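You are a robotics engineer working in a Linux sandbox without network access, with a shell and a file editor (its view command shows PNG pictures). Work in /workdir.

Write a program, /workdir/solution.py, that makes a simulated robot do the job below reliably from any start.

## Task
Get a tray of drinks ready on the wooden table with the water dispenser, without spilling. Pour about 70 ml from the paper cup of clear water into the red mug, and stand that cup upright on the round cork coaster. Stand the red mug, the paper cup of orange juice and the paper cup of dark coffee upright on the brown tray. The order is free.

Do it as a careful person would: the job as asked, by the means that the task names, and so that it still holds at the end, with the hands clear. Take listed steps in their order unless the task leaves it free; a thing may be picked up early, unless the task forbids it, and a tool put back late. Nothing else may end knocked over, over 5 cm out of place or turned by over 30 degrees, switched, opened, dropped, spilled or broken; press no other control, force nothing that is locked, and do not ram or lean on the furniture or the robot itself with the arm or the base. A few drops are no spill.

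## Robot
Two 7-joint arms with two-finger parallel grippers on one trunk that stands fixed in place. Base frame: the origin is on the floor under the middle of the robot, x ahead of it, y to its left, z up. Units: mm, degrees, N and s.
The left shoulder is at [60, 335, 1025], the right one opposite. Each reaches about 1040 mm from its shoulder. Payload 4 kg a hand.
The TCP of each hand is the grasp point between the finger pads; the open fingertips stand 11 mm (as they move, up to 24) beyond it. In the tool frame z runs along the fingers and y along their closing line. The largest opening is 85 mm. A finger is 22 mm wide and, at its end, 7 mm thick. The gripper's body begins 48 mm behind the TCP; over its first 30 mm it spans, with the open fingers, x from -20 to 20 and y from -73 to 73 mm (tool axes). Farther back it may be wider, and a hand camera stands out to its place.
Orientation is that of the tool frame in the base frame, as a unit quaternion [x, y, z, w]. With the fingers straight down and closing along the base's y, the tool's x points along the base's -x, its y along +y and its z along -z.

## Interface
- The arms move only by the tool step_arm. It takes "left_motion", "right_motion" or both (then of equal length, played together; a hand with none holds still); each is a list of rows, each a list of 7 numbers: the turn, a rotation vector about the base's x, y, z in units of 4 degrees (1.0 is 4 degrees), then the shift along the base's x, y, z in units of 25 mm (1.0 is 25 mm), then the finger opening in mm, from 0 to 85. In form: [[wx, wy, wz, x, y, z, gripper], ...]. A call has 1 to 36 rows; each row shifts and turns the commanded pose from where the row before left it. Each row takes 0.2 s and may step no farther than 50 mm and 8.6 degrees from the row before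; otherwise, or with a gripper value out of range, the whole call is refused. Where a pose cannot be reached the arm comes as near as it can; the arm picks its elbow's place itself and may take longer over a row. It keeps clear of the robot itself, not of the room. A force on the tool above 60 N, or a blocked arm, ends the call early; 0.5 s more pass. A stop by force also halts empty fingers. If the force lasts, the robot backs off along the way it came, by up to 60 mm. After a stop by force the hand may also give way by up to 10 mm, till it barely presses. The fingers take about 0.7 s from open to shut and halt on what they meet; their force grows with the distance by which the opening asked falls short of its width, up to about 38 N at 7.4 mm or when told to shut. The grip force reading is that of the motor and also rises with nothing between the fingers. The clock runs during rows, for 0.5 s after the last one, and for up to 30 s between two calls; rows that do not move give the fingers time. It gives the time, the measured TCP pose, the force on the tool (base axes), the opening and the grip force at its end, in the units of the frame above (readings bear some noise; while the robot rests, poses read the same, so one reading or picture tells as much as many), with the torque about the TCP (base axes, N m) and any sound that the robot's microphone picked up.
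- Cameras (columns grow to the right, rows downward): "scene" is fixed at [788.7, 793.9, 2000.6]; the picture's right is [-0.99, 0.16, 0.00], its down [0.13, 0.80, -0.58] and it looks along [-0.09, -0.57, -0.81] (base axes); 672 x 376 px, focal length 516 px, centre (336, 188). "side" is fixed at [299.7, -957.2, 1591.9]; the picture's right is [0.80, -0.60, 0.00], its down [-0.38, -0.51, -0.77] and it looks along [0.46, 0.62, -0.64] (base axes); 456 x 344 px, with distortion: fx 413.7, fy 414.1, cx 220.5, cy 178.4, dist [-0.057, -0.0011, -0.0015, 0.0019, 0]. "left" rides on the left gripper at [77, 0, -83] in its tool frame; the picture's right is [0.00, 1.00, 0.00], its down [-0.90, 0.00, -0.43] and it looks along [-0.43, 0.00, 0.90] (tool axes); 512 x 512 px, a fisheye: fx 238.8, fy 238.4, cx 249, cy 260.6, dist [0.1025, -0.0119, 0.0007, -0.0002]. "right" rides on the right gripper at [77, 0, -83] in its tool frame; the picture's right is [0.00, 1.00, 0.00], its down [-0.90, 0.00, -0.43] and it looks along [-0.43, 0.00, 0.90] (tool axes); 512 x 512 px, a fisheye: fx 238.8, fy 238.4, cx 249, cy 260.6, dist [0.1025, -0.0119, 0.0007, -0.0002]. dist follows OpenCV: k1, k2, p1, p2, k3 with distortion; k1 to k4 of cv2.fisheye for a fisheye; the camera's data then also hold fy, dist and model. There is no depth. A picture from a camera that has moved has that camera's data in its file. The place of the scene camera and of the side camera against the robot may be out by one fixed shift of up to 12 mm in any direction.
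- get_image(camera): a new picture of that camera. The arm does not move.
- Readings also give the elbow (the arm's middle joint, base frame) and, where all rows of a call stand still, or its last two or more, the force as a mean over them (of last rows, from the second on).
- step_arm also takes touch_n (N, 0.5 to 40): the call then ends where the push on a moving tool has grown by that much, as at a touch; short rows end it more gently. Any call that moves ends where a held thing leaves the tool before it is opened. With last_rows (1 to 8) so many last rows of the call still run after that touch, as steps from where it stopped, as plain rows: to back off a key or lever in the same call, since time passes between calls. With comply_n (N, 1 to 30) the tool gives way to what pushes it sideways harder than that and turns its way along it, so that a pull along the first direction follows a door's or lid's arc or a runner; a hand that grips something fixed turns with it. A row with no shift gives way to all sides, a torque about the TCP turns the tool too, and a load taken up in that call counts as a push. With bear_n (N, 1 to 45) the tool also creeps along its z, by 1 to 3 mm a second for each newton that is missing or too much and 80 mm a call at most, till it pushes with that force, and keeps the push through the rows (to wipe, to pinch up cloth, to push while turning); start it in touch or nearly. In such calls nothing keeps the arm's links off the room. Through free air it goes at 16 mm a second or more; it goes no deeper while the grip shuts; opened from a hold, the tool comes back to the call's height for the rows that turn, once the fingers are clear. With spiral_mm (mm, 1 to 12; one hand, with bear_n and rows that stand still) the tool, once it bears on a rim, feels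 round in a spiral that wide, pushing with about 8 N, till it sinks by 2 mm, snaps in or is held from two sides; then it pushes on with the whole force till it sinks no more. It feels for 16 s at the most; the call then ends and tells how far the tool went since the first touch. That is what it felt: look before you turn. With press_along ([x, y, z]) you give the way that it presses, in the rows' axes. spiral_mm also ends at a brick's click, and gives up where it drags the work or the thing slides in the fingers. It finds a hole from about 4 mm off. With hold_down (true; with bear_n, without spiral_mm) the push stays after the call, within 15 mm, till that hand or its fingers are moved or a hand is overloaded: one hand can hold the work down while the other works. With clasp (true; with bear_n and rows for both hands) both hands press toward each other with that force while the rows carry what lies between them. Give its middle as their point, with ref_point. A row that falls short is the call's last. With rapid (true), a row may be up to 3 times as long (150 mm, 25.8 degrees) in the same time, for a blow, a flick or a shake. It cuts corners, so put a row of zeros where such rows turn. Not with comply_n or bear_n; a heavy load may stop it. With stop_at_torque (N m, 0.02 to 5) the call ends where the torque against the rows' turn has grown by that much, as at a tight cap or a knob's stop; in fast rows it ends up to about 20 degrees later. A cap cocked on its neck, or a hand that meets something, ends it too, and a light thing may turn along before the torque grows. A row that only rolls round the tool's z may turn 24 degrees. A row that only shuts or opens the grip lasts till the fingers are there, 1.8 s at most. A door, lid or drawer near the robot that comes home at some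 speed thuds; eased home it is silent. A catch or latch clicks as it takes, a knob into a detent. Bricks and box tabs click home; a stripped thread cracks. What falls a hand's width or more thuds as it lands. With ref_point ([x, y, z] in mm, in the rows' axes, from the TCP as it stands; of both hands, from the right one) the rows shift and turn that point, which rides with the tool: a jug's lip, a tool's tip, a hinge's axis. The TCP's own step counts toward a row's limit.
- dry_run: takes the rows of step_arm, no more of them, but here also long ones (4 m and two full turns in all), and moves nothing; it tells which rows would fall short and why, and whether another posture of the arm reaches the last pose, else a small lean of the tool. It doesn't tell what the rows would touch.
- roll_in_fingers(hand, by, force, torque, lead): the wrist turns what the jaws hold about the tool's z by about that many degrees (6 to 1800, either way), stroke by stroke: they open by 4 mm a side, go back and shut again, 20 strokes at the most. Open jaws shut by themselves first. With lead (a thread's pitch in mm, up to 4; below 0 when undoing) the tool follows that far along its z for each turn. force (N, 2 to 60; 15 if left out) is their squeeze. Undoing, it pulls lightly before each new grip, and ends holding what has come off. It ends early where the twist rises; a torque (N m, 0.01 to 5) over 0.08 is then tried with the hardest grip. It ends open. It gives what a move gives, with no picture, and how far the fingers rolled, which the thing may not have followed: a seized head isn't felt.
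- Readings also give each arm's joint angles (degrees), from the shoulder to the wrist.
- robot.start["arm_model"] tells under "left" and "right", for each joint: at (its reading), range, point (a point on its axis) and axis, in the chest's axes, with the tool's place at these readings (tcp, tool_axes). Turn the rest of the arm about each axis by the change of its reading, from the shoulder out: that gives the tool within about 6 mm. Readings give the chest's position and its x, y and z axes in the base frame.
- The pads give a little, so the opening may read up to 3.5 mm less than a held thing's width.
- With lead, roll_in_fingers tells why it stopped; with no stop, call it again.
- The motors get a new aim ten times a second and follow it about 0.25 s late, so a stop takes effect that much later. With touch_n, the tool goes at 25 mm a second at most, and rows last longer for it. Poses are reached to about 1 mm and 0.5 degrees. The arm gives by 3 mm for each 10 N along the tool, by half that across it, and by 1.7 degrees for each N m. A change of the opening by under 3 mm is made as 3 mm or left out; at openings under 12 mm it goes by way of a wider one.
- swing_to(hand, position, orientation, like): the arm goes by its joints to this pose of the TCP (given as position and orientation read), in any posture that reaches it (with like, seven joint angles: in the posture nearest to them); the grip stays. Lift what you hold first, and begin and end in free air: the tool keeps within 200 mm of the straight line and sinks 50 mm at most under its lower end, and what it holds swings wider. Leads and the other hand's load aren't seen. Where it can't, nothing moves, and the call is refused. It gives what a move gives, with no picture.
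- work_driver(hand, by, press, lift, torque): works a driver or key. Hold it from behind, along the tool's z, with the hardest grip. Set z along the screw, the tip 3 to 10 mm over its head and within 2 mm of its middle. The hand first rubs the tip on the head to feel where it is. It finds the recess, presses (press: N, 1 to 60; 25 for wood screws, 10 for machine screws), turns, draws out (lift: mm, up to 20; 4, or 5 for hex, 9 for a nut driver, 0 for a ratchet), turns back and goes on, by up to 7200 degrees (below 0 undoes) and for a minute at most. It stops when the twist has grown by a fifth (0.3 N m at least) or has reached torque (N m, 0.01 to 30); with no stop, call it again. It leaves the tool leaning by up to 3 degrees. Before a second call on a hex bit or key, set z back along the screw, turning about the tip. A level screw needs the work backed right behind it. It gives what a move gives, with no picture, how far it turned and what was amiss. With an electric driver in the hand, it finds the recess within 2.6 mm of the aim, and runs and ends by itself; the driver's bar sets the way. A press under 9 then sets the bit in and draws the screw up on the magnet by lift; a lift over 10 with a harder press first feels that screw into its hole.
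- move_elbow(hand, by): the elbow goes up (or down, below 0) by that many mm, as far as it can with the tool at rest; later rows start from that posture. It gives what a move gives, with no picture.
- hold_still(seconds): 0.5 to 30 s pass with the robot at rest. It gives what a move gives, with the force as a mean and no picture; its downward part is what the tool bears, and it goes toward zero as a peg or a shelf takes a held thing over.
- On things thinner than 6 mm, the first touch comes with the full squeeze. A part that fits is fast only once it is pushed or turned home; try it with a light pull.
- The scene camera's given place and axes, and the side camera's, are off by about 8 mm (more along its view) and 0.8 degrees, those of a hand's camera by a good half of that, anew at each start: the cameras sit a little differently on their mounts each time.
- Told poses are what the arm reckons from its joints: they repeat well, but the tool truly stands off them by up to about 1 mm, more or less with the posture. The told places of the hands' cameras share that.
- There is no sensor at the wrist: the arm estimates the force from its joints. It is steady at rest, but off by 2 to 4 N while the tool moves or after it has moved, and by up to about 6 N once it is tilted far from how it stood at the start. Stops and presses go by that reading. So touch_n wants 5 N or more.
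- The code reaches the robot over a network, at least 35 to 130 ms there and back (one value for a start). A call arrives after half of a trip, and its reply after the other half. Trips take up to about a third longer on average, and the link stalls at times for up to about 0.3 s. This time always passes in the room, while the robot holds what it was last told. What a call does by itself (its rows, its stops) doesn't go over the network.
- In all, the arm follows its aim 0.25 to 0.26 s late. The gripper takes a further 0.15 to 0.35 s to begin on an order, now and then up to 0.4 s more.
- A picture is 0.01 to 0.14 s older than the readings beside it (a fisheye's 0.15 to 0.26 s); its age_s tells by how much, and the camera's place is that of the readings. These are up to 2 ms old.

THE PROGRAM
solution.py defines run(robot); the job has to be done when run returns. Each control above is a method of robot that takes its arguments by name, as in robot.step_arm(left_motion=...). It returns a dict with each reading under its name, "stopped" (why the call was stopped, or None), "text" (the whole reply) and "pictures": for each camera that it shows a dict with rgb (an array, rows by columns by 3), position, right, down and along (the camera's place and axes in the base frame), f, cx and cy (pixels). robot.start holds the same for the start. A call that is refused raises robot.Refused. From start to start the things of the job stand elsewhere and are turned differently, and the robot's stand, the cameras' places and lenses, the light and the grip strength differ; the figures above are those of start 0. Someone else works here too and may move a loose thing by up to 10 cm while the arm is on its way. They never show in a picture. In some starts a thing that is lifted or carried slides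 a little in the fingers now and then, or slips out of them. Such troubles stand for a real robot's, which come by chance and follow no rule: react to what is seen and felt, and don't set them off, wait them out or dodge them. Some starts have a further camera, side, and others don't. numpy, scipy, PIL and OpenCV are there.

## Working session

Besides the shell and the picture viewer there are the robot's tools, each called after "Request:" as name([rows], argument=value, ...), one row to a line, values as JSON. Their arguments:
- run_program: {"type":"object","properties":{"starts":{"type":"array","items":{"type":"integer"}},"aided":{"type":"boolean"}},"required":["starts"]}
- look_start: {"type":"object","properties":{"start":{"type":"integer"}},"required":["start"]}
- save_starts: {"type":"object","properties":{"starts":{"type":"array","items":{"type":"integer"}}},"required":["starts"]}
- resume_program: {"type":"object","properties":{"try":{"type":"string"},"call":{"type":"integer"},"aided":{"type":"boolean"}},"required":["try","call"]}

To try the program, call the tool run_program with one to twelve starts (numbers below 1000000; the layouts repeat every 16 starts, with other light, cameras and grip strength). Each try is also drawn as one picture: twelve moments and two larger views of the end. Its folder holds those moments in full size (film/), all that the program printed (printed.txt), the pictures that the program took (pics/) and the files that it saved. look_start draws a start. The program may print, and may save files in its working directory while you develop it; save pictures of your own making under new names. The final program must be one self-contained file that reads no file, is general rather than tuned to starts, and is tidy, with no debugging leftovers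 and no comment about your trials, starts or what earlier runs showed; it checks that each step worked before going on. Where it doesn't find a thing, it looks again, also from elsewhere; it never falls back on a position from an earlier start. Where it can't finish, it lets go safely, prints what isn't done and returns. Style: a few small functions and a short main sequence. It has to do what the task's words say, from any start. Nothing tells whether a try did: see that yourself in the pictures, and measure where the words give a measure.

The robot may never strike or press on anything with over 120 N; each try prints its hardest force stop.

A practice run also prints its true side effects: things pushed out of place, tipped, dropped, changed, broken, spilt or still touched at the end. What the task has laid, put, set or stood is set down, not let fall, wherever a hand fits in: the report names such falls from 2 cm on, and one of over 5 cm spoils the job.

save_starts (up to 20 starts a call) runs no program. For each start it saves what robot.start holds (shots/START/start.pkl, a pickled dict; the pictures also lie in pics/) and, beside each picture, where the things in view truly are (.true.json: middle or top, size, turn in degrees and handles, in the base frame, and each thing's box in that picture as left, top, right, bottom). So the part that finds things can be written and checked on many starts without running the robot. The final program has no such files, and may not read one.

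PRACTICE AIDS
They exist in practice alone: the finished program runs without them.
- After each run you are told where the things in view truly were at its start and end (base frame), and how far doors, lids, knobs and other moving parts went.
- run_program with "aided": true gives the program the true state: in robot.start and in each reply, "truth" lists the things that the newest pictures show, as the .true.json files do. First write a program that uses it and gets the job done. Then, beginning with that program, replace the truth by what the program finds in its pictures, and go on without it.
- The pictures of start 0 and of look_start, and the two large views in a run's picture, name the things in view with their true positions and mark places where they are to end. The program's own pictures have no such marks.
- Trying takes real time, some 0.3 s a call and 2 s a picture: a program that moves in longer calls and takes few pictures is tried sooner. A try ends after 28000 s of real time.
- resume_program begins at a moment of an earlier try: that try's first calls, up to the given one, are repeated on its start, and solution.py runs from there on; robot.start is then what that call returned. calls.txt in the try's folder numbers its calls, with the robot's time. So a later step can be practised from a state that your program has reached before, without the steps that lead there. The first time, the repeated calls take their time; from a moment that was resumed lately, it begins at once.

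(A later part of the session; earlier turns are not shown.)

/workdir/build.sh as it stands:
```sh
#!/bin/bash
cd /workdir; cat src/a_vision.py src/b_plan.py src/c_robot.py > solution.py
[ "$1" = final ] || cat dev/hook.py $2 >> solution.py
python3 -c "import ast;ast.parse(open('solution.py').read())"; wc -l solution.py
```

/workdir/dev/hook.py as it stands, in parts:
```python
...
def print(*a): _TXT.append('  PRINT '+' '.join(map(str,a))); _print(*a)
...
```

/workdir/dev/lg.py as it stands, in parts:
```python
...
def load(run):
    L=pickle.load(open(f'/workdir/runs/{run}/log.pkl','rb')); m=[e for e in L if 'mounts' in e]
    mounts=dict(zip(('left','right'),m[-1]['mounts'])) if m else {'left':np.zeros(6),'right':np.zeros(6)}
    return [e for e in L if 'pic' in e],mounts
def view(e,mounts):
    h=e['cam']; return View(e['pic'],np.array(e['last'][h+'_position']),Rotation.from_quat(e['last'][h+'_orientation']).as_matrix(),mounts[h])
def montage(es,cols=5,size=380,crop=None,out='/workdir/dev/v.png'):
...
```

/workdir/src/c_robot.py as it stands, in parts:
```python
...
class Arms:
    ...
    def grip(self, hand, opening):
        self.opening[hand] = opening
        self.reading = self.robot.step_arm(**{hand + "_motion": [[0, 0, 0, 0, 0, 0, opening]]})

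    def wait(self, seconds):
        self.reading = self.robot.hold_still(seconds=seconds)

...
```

View /workdir/dev/v.png

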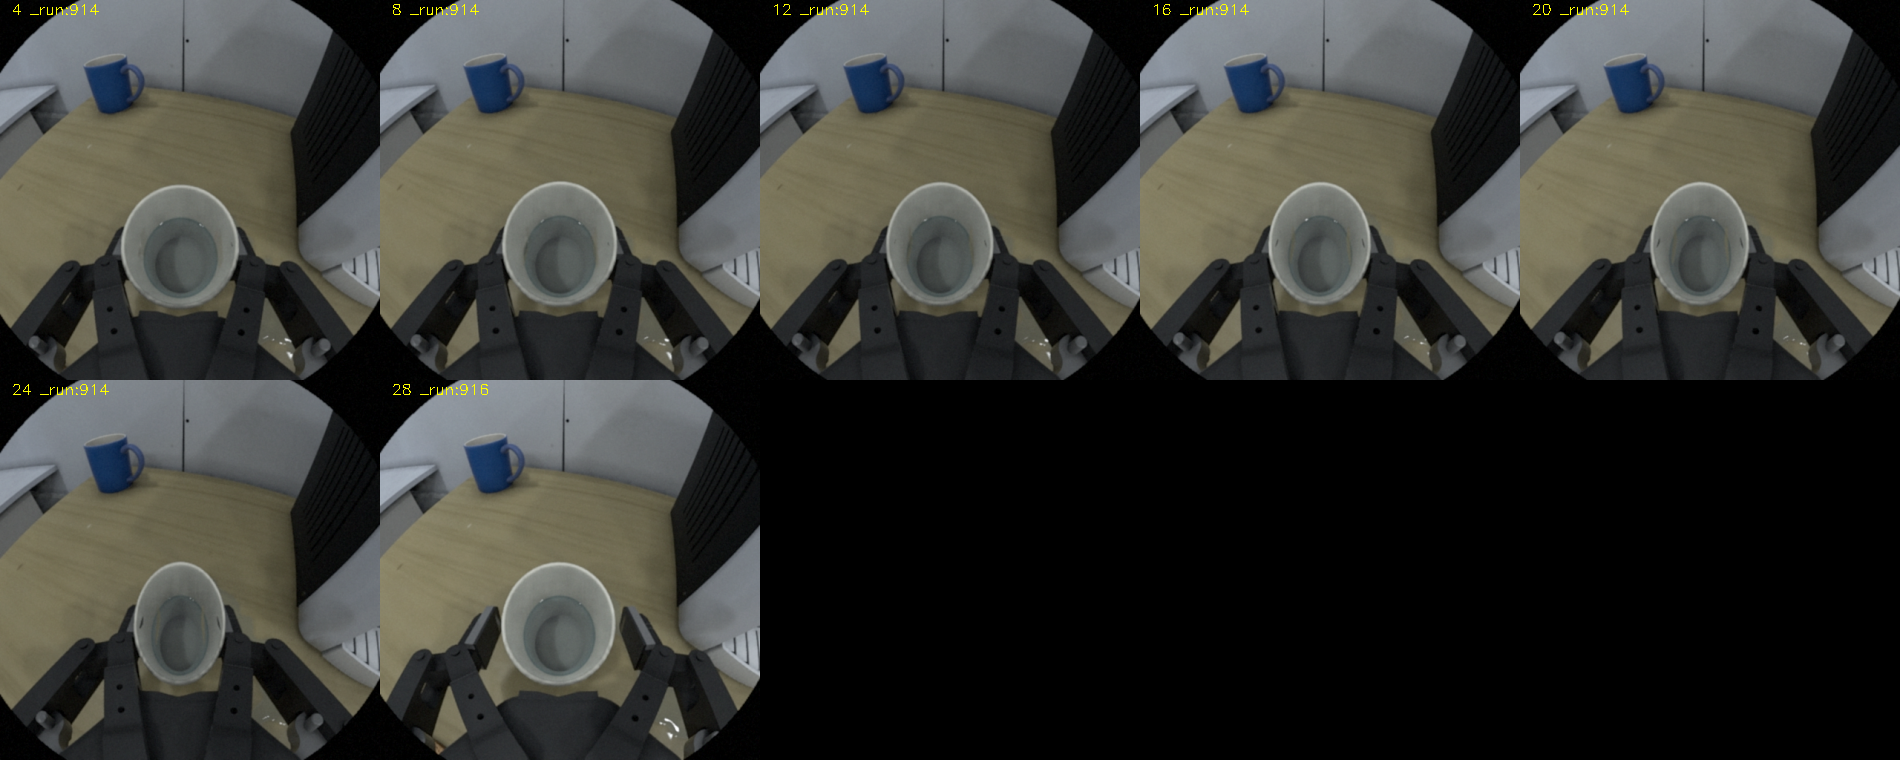

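```bash
cd /workdir && grep -l "heard" runs/*/log.txt; for r in 007_start0 008_start0 008_start1 008_start2 008_start3 008_start4 008_start6; do echo $r; grep -o "gap [0-9.]*/[0-9.]*\|left the tool; the commanded pose is now the measured one \[" runs/$r/log.txt | grep -v "gap 8\|gap 79" | sed 's/gap //; s/left the.*/LEFT/' | tr '\n' ' '; echo; done; grep -h "heard" runs/00[78]*/log.txt
```

```text
runs/009_start0/log.txt
007_start0
59.1/3.1 59.1/2.7 59.1/2.3 59.1/2.8 59.5/4.0 59.1/3.4 59.1/3.1 59.1/3.7 59.1/3.8 58.8/3.2 58.8/3.3 58.8/4.3 
008_start0
59.1/3.8 59.1/2.5 59.1/2.7 59.1/2.9 59.1/2.9 59.5/3.9 59.1/2.6 59.1/2.6 59.1/3.3 58.8/3.4 58.8/2.8 58.8/3.0 58.8/3.0 58.8/2.6 59.1/2.7 59.1/2.7 59.1/2.4 59.1/2.7 59.1/2.6 59.1/2.3 59.1/2.4 60.1/5.0 58.4/2.1 58.4/2.4 58.4/2.1 58.4/2.2 58.4/2.4 
008_start1
59.1/3.5 59.1/2.4 59.1/2.3 LEFT 
008_start2
56.8/18.3 57.6/3.2 LEFT 58.3/1.9 58.3/2.4 58.3/1.2 58.3/1.5 58.3/1.8 58.3/1.9 58.3/2.4 58.3/1.7 58.3/2.3 58.3/1.8 58.3/1.4 58.3/2.0 58.3/1.6 58.3/1.3 58.3/1.7 58.3/1.8 58.3/2.2 58.3/2.1 58.3/1.8 58.3/1.7 58.3/1.7 58.3/1.6 58.3/1.7 58.3/1.9 58.3/1.7 58.3/1.9 58.3/1.7 58.3/2.2 58.3/1.9 58.3/2.4 58.3/1.7 58.3/2.1 58.3/2.1 58.3/1.9 58.3/1.5 58.3/2.2 58.3/1.6 58.3/1.6 58.3/1.8 58.7/1.3 58.7/2.0 58.3/1.9 58.3/1.7 58.3/1.4 58.3/2.0 58.3/2.1 58.3/1.8 58.7/2.1 58.7/1.6 58.3/1.5 58.3/1.8 58.3/2.1 58.3/1.7 58.3/1.8 58.7/1.8 58.7/1.9 58.3/2.1 58.3/1.5 58.3/1.8 58.7/0.8 58.7/2.0 58.7/1.7 58.3/1.5 58.7/2.1 58.3/1.9 58.3/1.8 58.3/1.8 58.3/1.9 58.3/1.7 58.3/1.9 58.3/1.7 58.3/2.4 58.3/1.8 58.3/2.2 58.3/1.3 58.3/1.8 58.3/2.0 58.3/2.0 58.3/2.3 58.3/2.1 58.3/2.3 58.3/1.6 58.3/1.3 58.3/2.0 58.3/2.0 58.3/2.3 58.3/1.8 58.3/1.6 58.7/1.3 58.3/1.9 58.3/1.6 58.3/1.9 58.3/2.2 58.7/1.9 
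008_start3
58.8/3.1 58.8/2.5 58.8/2.7 58.8/2.2 58.8/2.9 58.8/2.2 LEFT 
008_start4
56.7/4.8 58.8/1.9 58.8/3.0 58.8/2.1 58.8/2.8 54.3/19.4 58.8/1.4 LEFT 58.8/1.3 58.8/1.3 58.8/1.1 58.8/0.7 58.8/0.9 58.8/0.9 58.8/1.6 58.8/1.5 58.8/1.2 58.8/0.9 58.8/1.7 58.8/1.3 58.8/1.2 58.8/1.0 58.8/1.5 58.8/1.4 58.8/1.1 58.8/1.1 58.8/1.4 58.8/1.1 58.8/1.4 58.8/1.0 58.8/1.4 58.8/1.7 58.8/0.8 58.8/1.5 58.8/1.0 58.8/1.7 58.8/1.5 58.8/0.7 58.8/1.5 58.8/1.6 58.8/1.4 58.8/0.6 58.8/2.2 58.8/1.2 58.8/1.9 58.8/1.4 58.8/1.6 58.8/1.8 58.8/1.2 58.8/1.4 58.8/1.5 58.8/0.9 58.8/1.6 58.8/1.5 58.8/1.2 58.8/1.5 58.8/1.4 58.8/1.5 58.8/1.6 58.8/1.1 58.8/1.2 58.8/0.9 58.8/2.0 58.8/1.2 58.8/1.4 58.8/1.3 58.8/1.4 58.8/0.8 58.8/1.6 58.8/0.8 58.8/1.8 58.8/1.1 58.8/1.6 58.8/1.3 58.8/1.3 58.8/1.5 58.8/1.3 58.8/1.4 58.8/1.5 58.8/1.1 58.8/1.2 58.8/1.3 58.8/1.6 58.8/1.9 58.8/0.6 58.8/1.5 58.8/1.5 58.8/1.5 58.8/1.4 58.8/1.7 58.8/1.1 58.8/1.9 58.8/1.6 58.8/1.6 58.8/1.1 58.8/1.3 58.8/1.5 58.8/1.4 58.8/1.4 58.8/1.3 58.8/1.1 58.8/1.8 
008_start6
58.5/1.4 LEFT 58.5/1.2 LEFT 58.5/1.9 58.5/1.5 58.5/1.2 58.5/1.0 58.5/1.2 58.5/1.6 58.5/1.4 58.5/1.4 58.5/1.4 58.5/0.9 58.5/1.6 58.5/1.7 58.5/1.3 58.5/0.8 58.5/1.5 58.5/1.4 58.5/1.2 58.5/1.6 58.5/1.4 58.5/1.3 58.5/1.8 58.5/0.9 58.5/1.9 58.5/1.8 58.5/0.8 58.5/1.6 58.5/1.9 58.5/1.3 58.5/1.2 58.5/1.5 58.5/1.4 58.5/1.4 58.5/1.5 58.5/1.6 58.5/1.6 58.5/1.6 58.5/1.5 58.5/1.3 58.5/1.9 58.5/1.4 58.5/1.6 58.5/1.1 58.5/1.6 58.5/1.4 58.5/1.0 58.5/1.0 58.5/1.7 58.5/1.7 58.5/1.7 58.5/2.0 58.5/1.4 58.5/1.6 58.5/1.5 58.5/1.7 58.5/1.3 58.5/1.9 58.5/1.5 58.5/1.7 58.5/1.3 58.5/1.2 58.5/1.7 58.5/1.1 58.5/1.3 58.5/1.7 58.5/1.6 58.5/1.9 58.5/2.2 58.5/1.4 58.5/1.6 58.5/1.9 58.5/2.0 58.5/2.0 58.5/1.6 58.5/2.0 58.5/1.2 58.5/1.3 58.5/1.2 58.5/1.7 58.5/1.7 58.5/1.8 58.5/1.7 58.5/1.5 58.5/1.7 58.5/1.9 58.5/1.7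 58.5/1.9 58.5/1.4 58.5/1.9 58.5/1.2 58.5/1.4 58.5/2.2 58.5/1.7 58.5/1.7 58.5/1.7 58.5/1.4 58.5/1.4 58.5/1.9 58.5/1.7 58.5/1.7 58.5/2.3 58.5/1.8 58.5/1.4 58.5/1.8 58.5/1.7 58.5/2.2 58.5/1.6 58.5/1.6 58.5/1.4 58.5/1.8 58.5/1.6 58.5/2.3 58.5/1.8 58.5/2.5 58.5/2.0 
```

```bash
cd /workdir && cat > dev/e_grip.py <<'EOF'

def _run(robot):
    R=robot._r; arms=Arms(robot); H="right"
    def series(n=14):
        out=[]
        for i in range(n):
            r=R.dry_run(**{H+"_motion":[[0,0,0,0,0,0.01,arms.opening[H]]]})
            if H+"_finger_gap" not in r:
                r=R.get_image(camera="side" if "side" in R.start["pictures"] else "scene")
            out.append((r["t"],r[H+"_finger_gap"],r[H+"_gripper_force"]))
        return out
    r=R.dry_run(right_motion=[[0,0,0,0,0,0.01,85]]); print(list(r))
    for g in (63,61,59):
        arms.grip(H,72); arms.wait(1.5); t0=arms.reading["t"]
        arms.opening[H]=g
        r=R.step_arm(right_motion=[[0,0,0,0.01,0,0,g]])
        s=[(r["t"],r[H+"_finger_gap"],r[H+"_gripper_force"])]+series(12)
        print(g,' '.join('%.2f:%.1f/%.1f'%(t-t0,a,b) for t,a,b in s), r["stopped"])
    arms.grip(H,85)
EOF
./build.sh dev dev/e_grip.py
```

```text
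927 solution.py
```

Request:
resume_program(try="008_start2", call=33)

```text
start 2: the program ran to its end; ended at 78 s after 6 calls; force stops 0; side effects: cup is still touched; picture: runs/010_start2/film.png
truly, at the start (base frame, mm): paper cup middle [443.0, -398.0, 790.0], turned 45.0 degrees; mug middle [430.0, -581.0, 797.0], turned 156.0 degrees; coaster top [402.0, -258.0, 756.0], turned 155.0 degrees; tray top [299.0, -930.0, 754.0], turned -50.0 degrees; paper cup middle [655.0, -144.0, 790.0], turned 178.0 degrees; paper cup middle [559.0, -274.0, 790.0], turned 119.0 degrees; hot tap lever middle [543.0, -585.0, 913.0], turned to -0.0 degrees (shut 0.0, open 13.0); cold tap lever middle [543.0, -679.0, 913.0], turned to -0.0 degrees (shut 0.0, open 13.0); coaster middle [402.0, -258.0, 753.0], turned 155.0 degrees
truly, at the end (base frame, mm): paper cup middle [443.0, -398.0, 790.0], turned 45.0 degrees; mug middle [430.0, -581.0, 797.0], turned 156.0 degrees; coaster top [402.0, -258.0, 756.0], turned 155.0 degrees; tray top [299.0, -930.0, 754.0], turned -50.0 degrees; paper cup middle [655.0, -144.0, 790.0], turned 178.0 degrees; paper cup middle [559.0, -274.0, 790.0], turned 119.0 degrees; coaster middle [402.0, -258.0, 753.0], turned 155.0 degrees; mug middle [750.0, -168.0, 797.0], turned -90.0 degrees; hot tap lever middle [543.0, -585.0, 913.0], turned to -0.0 degrees (shut 0.0, open 13.0); drip grille middle [547.0, -632.0, 776.0], turned -90.0 degrees; drip tray middle [546.0, -632.0, 767.0], turned -90.0 degrees; water dispenser middle [656.0, -632.0, 933.0], turned -90.0 degrees; cold tap lever middle [543.0, -679.0, 913.0], turned to -0.0 degrees (shut 0.0, open 13.0)
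truly, parts that move: hot tap lever turns from 0 (shut) to 13 (open) degrees: -0 at the start, -0 to -0 on the way, -0 at the end; cold tap lever turns from 0 (shut) to 13 (open) degrees: -0 at the start, -0 to -0 on the way, -0 at the end; dispenser power switch turns from -12 (shut) to 12 (open) degrees: -12 at the start, -12 to -12 on the way, -12 at the end; dispenser heat switch turns from -12 (shut) to 12 (open) degrees: -12 at the start, -12 to -12 on the way, -12 at the end
['stopped', 'text', 'every row is in reach', 'pictures']
Traceback (most recent call last):
  File "solution.py", line 906, in run
    try: _run(_Proxy(robot))
         ~~~~^^^^^^^^^^^^^^^
  File "solution.py", line 925, in _run
    s=[(r["t"],r[H+"_finger_gap"],r[H+"_gripper_force"])]+series(12)
                                                          ~~~~~~^^^^
  File "solution.py", line 918, in series
    out.append((r["t"],r[H+"_finger_gap"],r[H+"_gripper_force"]))
                ~^^^^^
KeyError: 't'
```

```bash
cd /workdir && cat > dev/e_grip.py <<'EOF'

def _run(robot):
    R=robot._r; arms=Arms(robot); H="right"
    r=R.get_image(camera="scene"); print(list(r), r["text"][:200])
    def series(n):
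        out=[]
        for i in range(n):
            r=R.hold_still(seconds=0.5)
            out.append((r["t"],r[H+"_finger_gap"],r[H+"_gripper_force"]))
        return out
    for g in (64,63,62,61,60,60,59,59,58,58):
        arms.grip(H,80); arms.wait(1.5); t0=arms.reading["t"]
        arms.opening[H]=g
        r=R.step_arm(right_motion=[[0,0,0,0.01,0,0,g]])
        s=[(r["t"],r[H+"_finger_gap"],r[H+"_gripper_force"])]+series(7)
        print(g,'%.2f'%(s[0][0]-t0),' '.join('%.1f/%.1f'%(a,b) for t,a,b in s), r["stopped"] or '')
    arms.grip(H,85)
EOF
./build.sh dev dev/e_grip.py
```

```text
925 solution.py
```

Request:
resume_program(try="008_start2", call=33)

```text
start 2: the program ran to its end; ended at 203 s after 102 calls; force stops 0; side effects: none; picture: runs/011_start2/film.png
truly, at the start (base frame, mm): paper cup middle [443.0, -398.0, 790.0], turned 45.0 degrees; mug middle [430.0, -581.0, 797.0], turned 156.0 degrees; coaster top [402.0, -258.0, 756.0], turned 155.0 degrees; tray top [299.0, -930.0, 754.0], turned -50.0 degrees; paper cup middle [655.0, -144.0, 790.0], turned 178.0 degrees; paper cup middle [559.0, -274.0, 790.0], turned 119.0 degrees; hot tap lever middle [543.0, -585.0, 913.0], turned to -0.0 degrees (shut 0.0, open 13.0); cold tap lever middle [543.0, -679.0, 913.0], turned to -0.0 degrees (shut 0.0, open 13.0); coaster middle [402.0, -258.0, 753.0], turned 155.0 degrees
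truly, at the end (base frame, mm): paper cup middle [443.0, -398.0, 790.0], turned 45.0 degrees; mug middle [430.0, -581.0, 797.0], turned 156.0 degrees; coaster top [402.0, -258.0, 756.0], turned 155.0 degrees; tray top [299.0, -930.0, 754.0], turned -50.0 degrees; paper cup middle [655.0, -144.0, 790.0], turned 178.0 degrees; paper cup middle [561.0, -273.0, 790.0], turned 119.0 degrees; coaster middle [402.0, -258.0, 753.0], turned 155.0 degrees; mug middle [750.0, -168.0, 797.0], turned -90.0 degrees; hot tap lever middle [543.0, -585.0, 913.0], turned to -0.0 degrees (shut 0.0, open 13.0); drip grille middle [547.0, -632.0, 776.0], turned -90.0 degrees; drip tray middle [546.0, -632.0, 767.0], turned -90.0 degrees; water dispenser middle [656.0, -632.0, 933.0], turned -90.0 degrees; cold tap lever middle [543.0, -679.0, 913.0], turned to -0.0 degrees (shut 0.0, open 13.0)
truly, parts that move: hot tap lever turns from 0 (shut) to 13 (open) degrees: -0 at the start, -0 to -0 on the way, -0 at the end; cold tap lever turns from 0 (shut) to 13 (open) degrees: -0 at the start, -0 to -0 on the way, -0 at the end
['stopped', 'text', 'taken', 'pictures'] taken
64 1.20 62.9/2.3 62.9/2.0 62.9/1.8 62.9/1.7 62.9/1.1 62.9/1.7 62.9/2.3 62.9/1.5 
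63 1.30 63.6/2.1 63.3/1.1 63.3/1.2 63.3/1.6 63.3/1.9 63.3/1.6 63.3/1.7 63.3/1.3 
62 1.40 60.8/3.6 60.8/2.2 60.8/3.3 60.8/2.6 60.8/3.1 60.4/1.9 60.4/2.3 60.4/2.1 
61 2.10 62.3/1.9 62.9/4.9 61.6/1.3 61.6/1.8 61.6/1.3 61.6/1.4 61.6/1.7 61.6/1.0 stopped in row 1 (right hand): the held thing left the tool; the commanded pose is now the measured one
60 2.30 61.2/0.7 61.2/1.0 61.2/0.8 60.8/1.6 61.2/0.7 61.2/1.7 61.2/1.2 60.8/1.6 stopped in row 1 (right hand): the held thing left the tool; the commanded pose is now the measured one
60 1.20 60.8/3.1 60.8/1.7 60.8/1.6 60.8/1.3 60.8/1.9 60.8/1.6 60.8/1.7 60.8/1.3 
59 2.10 60.0/0.7 60.0/1.6 60.0/1.2 60.0/1.3 60.0/1.3 60.0/1.6 60.0/1.4 60.0/0.8 stopped in row 1 (right hand): the held thing left the tool; the commanded pose is now the measured one
59 1.50 60.0/2.0 59.7/1.9 59.7/2.1 59.7/1.8 59.7/1.8 59.7/2.1 59.7/1.2 59.7/1.7 
58 1.40 57.2/4.2 57.2/3.5 57.2/3.4 57.2/3.2 57.2/3.6 57.2/3.3 57.2/3.7 57.2/3.5 
58 1.20 59.3/2.9 58.7/2.5 58.7/2.1 58.7/2.0 58.7/1.8 58.7/2.3 58.7/2.1 58.7/2.2
```

```bash
cd /workdir && sed -n 172,207p runs/008_start0/log.txt | cut -c1-170; python3 - <<'EOF'
import sys; sys.path[:0]=['dev']
exec(open('dev/lg.py').read().split("if __name__")[0])
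E,m=load('008_start0')
es=[e for e in E if 163<=e['n']<=208]
for e in es:
    v=view(e,m); cups=[t for t in e['truth'] if t.get('name','')=='paper cup' or 'cup' in str(t)[:60]]
    c=min(cups,key=lambda t:np.linalg.norm(np.array(t.get('middle',t.get('centre')))-v.tcp))
    print(e['n'],(np.array(c.get('middle',c.get('centre')))-v.tcp)@v.axes,{k:c[k] for k in c if k not in('box','name','middle')})
montage(es,cols=5,size=380)
EOF
```

```text
167 258.7 step_arm right [908.5, 16.4, 934.0] F[1.7, 0.4, -1.7] gap 59.1/2.7 q[24, 61, 3, 56, 15, 3, -19]  ['take:797', 'run:848']
169 pic right ['take:798', 'run:848']
  > inhand water (array([ 1.6,  0.6, 18.5]), [0.9, 0.95])
170 dry every row is in reach
171 263.5 step_arm right [543.2, -2.6, 989.9] F[3.0, 1.0, -0.6] gap 59.1/2.4 q[95, 38, 63, 122, -16, -12, -26]  ['look_for:726', 'pour:803']
173 pic right ['look_for:727', 'pour:803']
  > note mug[ 750.1 -200.1  750. ] handle 356
174 270.5 step_arm right [741.5, -248.4, 934.3] F[2.5, 1.2, -0.4] gap 59.1/2.7 q[-21, 51, -10, 79, 113, -55, -60]  ['pour:805', 'run:857']
176 pic right ['pour:806', 'run:857']
  > inhand water (array([ 1.5,  1.8, 17.8]), [0.9, 0.93])
177 274.8 step_arm right [740.6, -253.8, 892.5] F[1.8, -1.0, -1.0] gap 59.1/2.6 q[4, 45, 12, 75, 138, -46, -85]  ['pour:809', 'run:857']
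178 279.2 step_arm right [741.1, -249.1, 891.5] F[1.7, -0.6, -1.5] gap 59.1/2.3 q[20, 48, 27, 68, 155, -51, -102]  ['pour:810', 'run:857']
180 pic right ['pour:811', 'run:857']
183 pic right ['pour:813', 'run:857']
184 288.3 step_arm right [741.7, -248.4, 934.5] F[2.3, 1.0, -0.3] gap 59.1/2.4 q[-20, 51, -8, 79, 111, -56, -60]  ['pour:814', 'run:857']
187 pic right ['pour:816', 'run:857']
188 294.1 step_arm right [741.2, -253.6, 897.4] F[0.7, -0.8, 3.1] gap 60.1/5.0 q[5, 45, 13, 75, 138, -47, -85]  ['pour:809', 'run:857']
189 299.8 step_arm right [741.4, -247.3, 887.0] F[-0.5, 3.1, -1.9] gap 58.4/2.1 q[26, 51, 34, 66, 155, -54, -104]  ['pour:810', 'run:857']
191 pic right ['pour:811', 'run:857']
194 pic right ['pour:813', 'run:857']
195 309.4 step_arm right [741.6, -247.7, 933.6] F[2.5, 1.0, -1.3] gap 58.4/2.4 q[-17, 51, -4, 78, 109, -59, -59]  ['pour:814', 'run:857']
198 pic right ['pour:816', 'run:857']
199 dry every row is in reach
200 316.3 step_arm right [697.1, -200.6, 989.7] F[1.9, 0.3, -0.7] gap 58.4/2.1 q[1, 30, 2, 111, 60, -32, -40]  ['look_for:726', 'put:823']
202 pic right ['look_for:727', 'put:823']
  > note coaster[729.4  83.5 756. ] handle 356
203 321.0 step_arm right [729.1, 83.1, 940.6] F[1.3, 0.2, 1.2] gap 58.4/2.2 q[43, 46, 17, 91, 20, -17, -30]  ['put:825', 'run:858']
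205 pic right ['put:826', 'run:858']
  > inhand water (array([-2. , -0.8, 31.3]), [0.87, 0.93])
206 324.7 step_arm right [729.3, 84.1, 814.8] F[1.4, 0.2, -0.4] gap 58.4/2.4 q[46, 61, 21, 91, 10, -31, -27]  ['put:827', 'run:858']
208 pic right ['put:828', 'run:858']
  > inhand water (array([-1.7, -1.1, 31.2]), [0.87, 0.91])
209 327.3 step_arm right [729.4, 84.3, 815.5] F[1.5, 0.1, 0.5] gap 85.2/0.0 q[45, 60, 21, 91, 10, -31, -27]  ['grip:643', 'put:829']
210 329.2 step_arm right [680.9, 55.4, 870.7] F[3.7, 0.8, 0.0] gap 85.2/0.0 q[47, 50, 22, 104, 11, -33, -25]  ['put:832', 'run:858']
212 pic right ['put:833', 'run:858']
  > note coaster[728.9  83.5 756. ] water[731.1  84.6 756. ] handle 356
163 [-16.7  -0.5   9.1] {'centre': [908.0, 17.0, 790.0], 'size': [70.0, 70.0, 80.0], 'yaw': -60.0, 'tilt': 0, 'foot_top_z': [750.0, 830.0]}
166 [-16.6   0.1  10.2] {'centre': [909.0, 17.0, 790.0], 'size': [70.0, 70.0, 80.0], 'yaw': -60.0, 'tilt': 0, 'foot_top_z': [750.0, 830.0]}
169 [-16.6  -0.3  10.1] {'centre': [909.0, 17.0, 914.0], 'size': [70.0, 70.0, 80.0], 'yaw': -60.0, 'tilt': 1, 'foot_top_z': [873.0, 954.0]}
173 [-17.1  -0.6   9.6] {'centre': [543.0, -2.0, 970.0], 'size': [70.0, 70.0, 80.0], 'yaw': -70.0, 'tilt': 0, 'foot_top_z': [930.0, 1010.0]}
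176 [-16.2  -0.2  10.6] {'centre': [742.0, -247.0, 915.0], 'size': [70.0, 70.0, 80.0], 'yaw': -20.0, 'tilt': 0, 'foot_top_z': [875.0, 955.0]}
180 [-7.  -0.7 19.9] {'centre': [744.0, -255.0, 871.0], 'size': [70.0, 70.0, 80.0], 'yaw': -13.0, 'tilt': 34, 'foot_top_z': [814.0, 929.0]}
183 [-7.  -0.7 19.9] {'centre': [744.0, -255.0, 871.0], 'size': [70.0, 70.0, 80.0], 'yaw': -13.0, 'tilt': 34, 'foot_top_z': [814.0, 929.0]}
187 [-14.8  -0.7  15.2] {'centre': [744.0, -243.0, 914.0], 'size': [70.0, 70.0, 80.0], 'yaw': -20.0, 'tilt': 7, 'foot_top_z': [870.0, 959.0]}
191 [-2.9 -2.2  8.8] {'centre': [741.0, -250.0, 878.0], 'size': [70.0, 70.0, 80.0], 'yaw': -15.0, 'tilt': 40, 'foot_top_z': [821.0, 935.0]}
194 [-2.  -2.8  9.7] {'centre': [741.0, -249.0, 877.0], 'size': [70.0, 70.0, 80.0], 'yaw': -15.0, 'tilt': 39, 'foot_top_z': [820.0, 935.0]}
198 [-6.2 -2.4  6.9] {'centre': [741.0, -244.0, 925.0], 'size': [70.0, 70.0, 80.0], 'yaw': -20.0, 'tilt': 12, 'foot_top_z': [877.0, 972.0]}
202 [-8.  -2.7  5.9] {'centre': [697.0, -198.0, 980.0], 'size': [70.0, 70.0, 80.0], 'yaw': -50.0, 'tilt': 9, 'foot_top_z': [934.0, 1026.0]}
205 [-8.3 -2.2  5.8] {'centre': [729.0, 85.0, 930.0], 'size': [70.0, 70.0, 80.0], 'yaw': -50.0, 'tilt': 9, 'foot_top_z': [884.0, 976.0]}
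208 [-8.5 -2.6  6.1] {'centre': [729.0, 87.0, 805.0], 'size': [70.0, 70.0, 80.0], 'yaw': -50.0, 'tilt': 8, 'foot_top_z': [759.0, 851.0]}
```

View /workdir/dev/v.png

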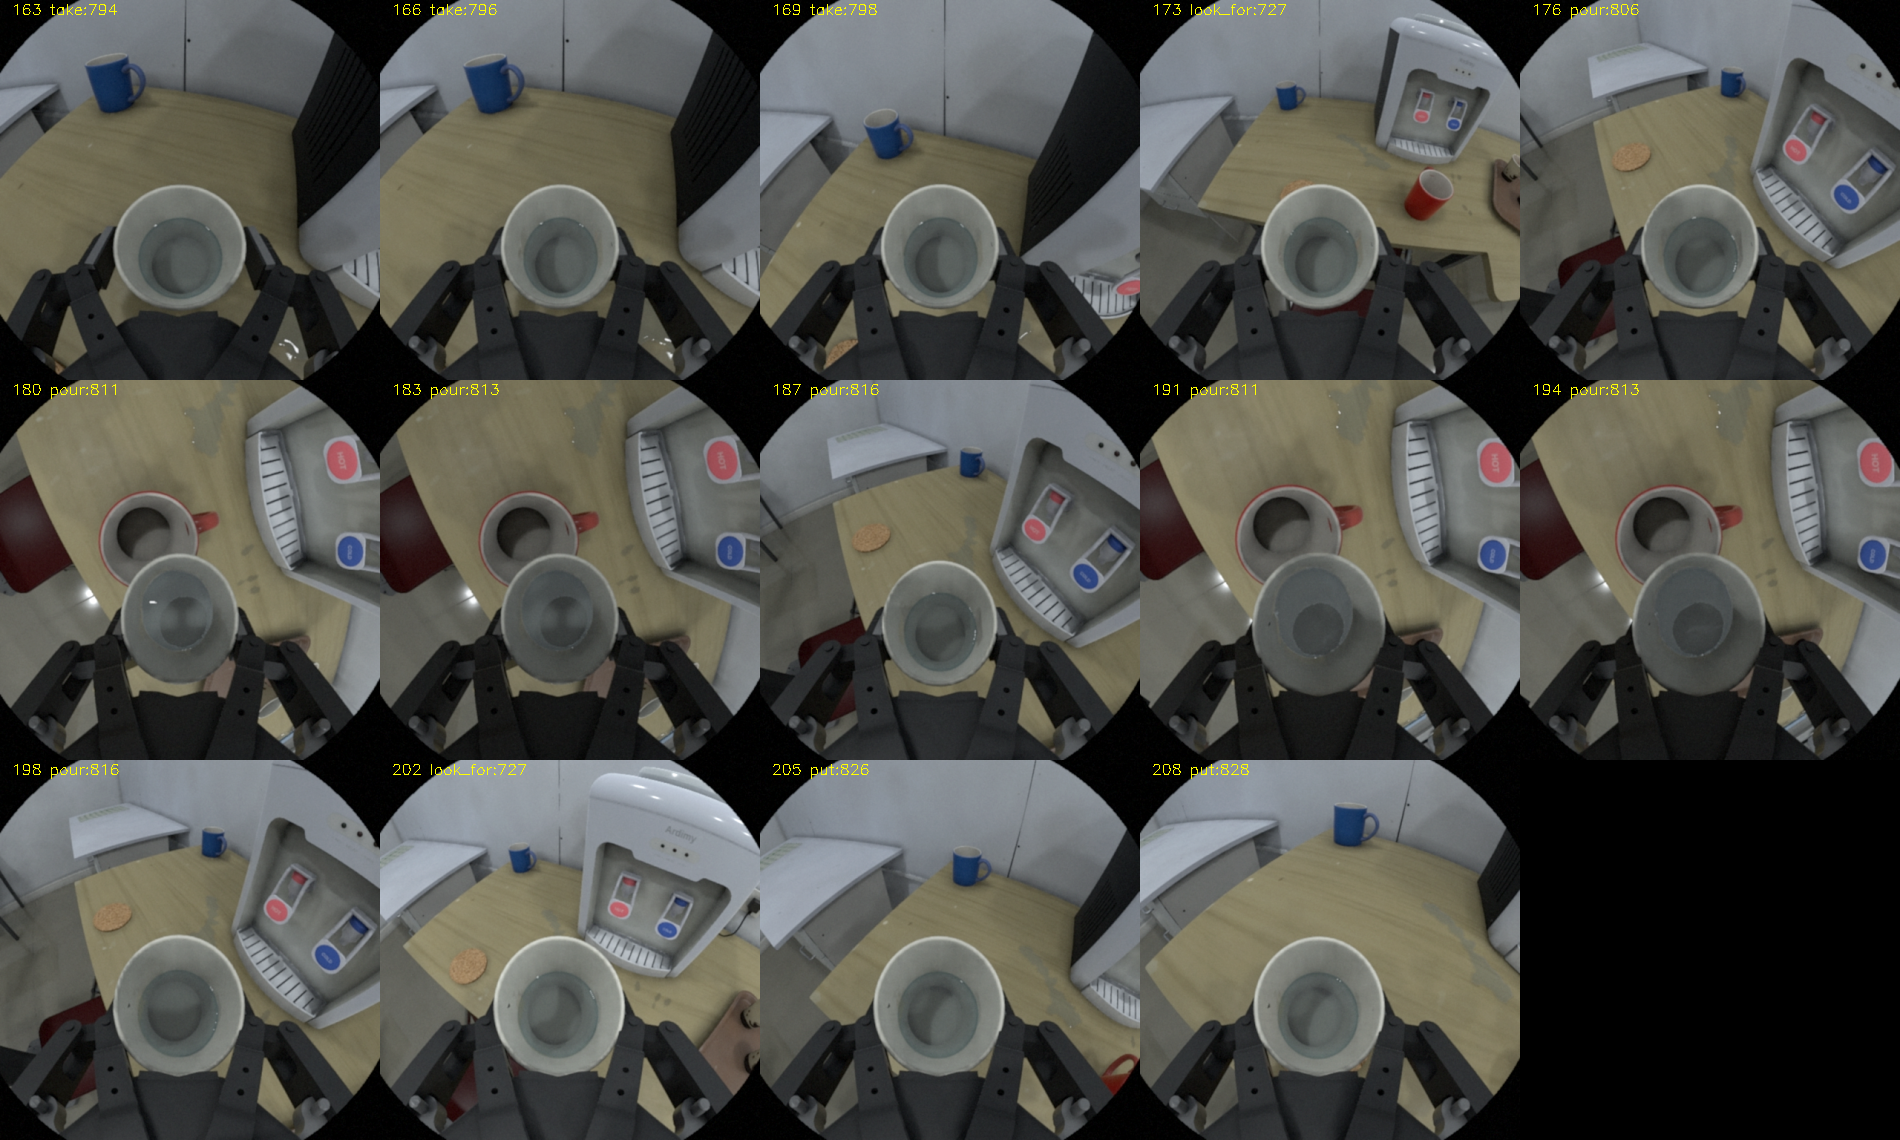

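```bash
cd /workdir
python3 - <<'EOF'
import numpy as np
g=np.mgrid[-35:35.1:.7,-35:35.1:.7,0.25:78:.5].reshape(3,-1).T
r=34-9.6*g[:,2]/78
p=g[np.hypot(g[:,0],g[:,1])<r]; dv=.7*.7*.5/1000
print('full',len(p)*dv)
for V in (140,110):
  for t in (20,30,40,50,60,70,75):
    a=np.radians(t); h=-p[:,2]*np.cos(a)-p[:,0]*np.sin(a); hor=-p[:,2]*np.sin(a)+p[:,0]*np.cos(a)
    cap=(h<-34*np.sin(a)).sum()*dv; v=min(V,cap); idx=np.argsort(h)[:int(v/dv)]
    c=hor[idx].mean()
    print(V,t,'cap %.0f'%cap,' torque mNm:',[round(-(v*(c+d*np.sin(a))+6*(d-45)*np.sin(a))*9.81e-3,1) for d in (7,20,30,36,42)])
EOF
```

```text
full 210.81368
140 20 cap 169  torque mNm: [np.float64(16.9), np.float64(10.5), np.float64(5.6), np.float64(2.7), np.float64(-0.3)]
140 30 cap 146  torque mNm: [np.float64(24.3), np.float64(15.0), np.float64(7.8), np.float64(3.5), np.float64(-0.8)]
140 40 cap 121  torque mNm: [np.float64(28.9), np.float64(18.5), np.float64(10.5), np.float64(5.6), np.float64(0.8)]
140 50 cap 91  torque mNm: [np.float64(28.2), np.float64(18.7), np.float64(11.4), np.float64(7.0), np.float64(2.7)]
140 60 cap 54  torque mNm: [np.float64(20.0), np.float64(13.3), np.float64(8.2), np.float64(5.1), np.float64(2.1)]
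140 70 cap 23  torque mNm: [np.float64(10.7), np.float64(7.2), np.float64(4.5), np.float64(2.9), np.float64(1.3)]
140 75 cap 11  torque mNm: [np.float64(6.5), np.float64(4.4), np.float64(2.8), np.float64(1.8), np.float64(0.9)]
110 20 cap 169  torque mNm: [np.float64(15.4), np.float64(10.3), np.float64(6.4), np.float64(4.1), np.float64(1.8)]
110 30 cap 146  torque mNm: [np.float64(22.2), np.float64(14.8), np.float64(9.1), np.float64(5.7), np.float64(2.2)]
110 40 cap 121  torque mNm: [np.float64(27.7), np.float64(18.2), np.float64(10.9), np.float64(6.5), np.float64(2.1)]
110 50 cap 91  torque mNm: [np.float64(28.2), np.float64(18.7), np.float64(11.4), np.float64(7.0), np.float64(2.7)]
110 60 cap 54  torque mNm: [np.float64(20.0), np.float64(13.3), np.float64(8.2), np.float64(5.1), np.float64(2.1)]
110 70 cap 23  torque mNm: [np.float64(10.7), np.float64(7.2), np.float64(4.5), np.float64(2.9), np.float64(1.3)]
110 75 cap 11  torque mNm: [np.float64(6.5), np.float64(4.4), np.float64(2.8), np.float64(1.8), np.float64(0.9)]
```

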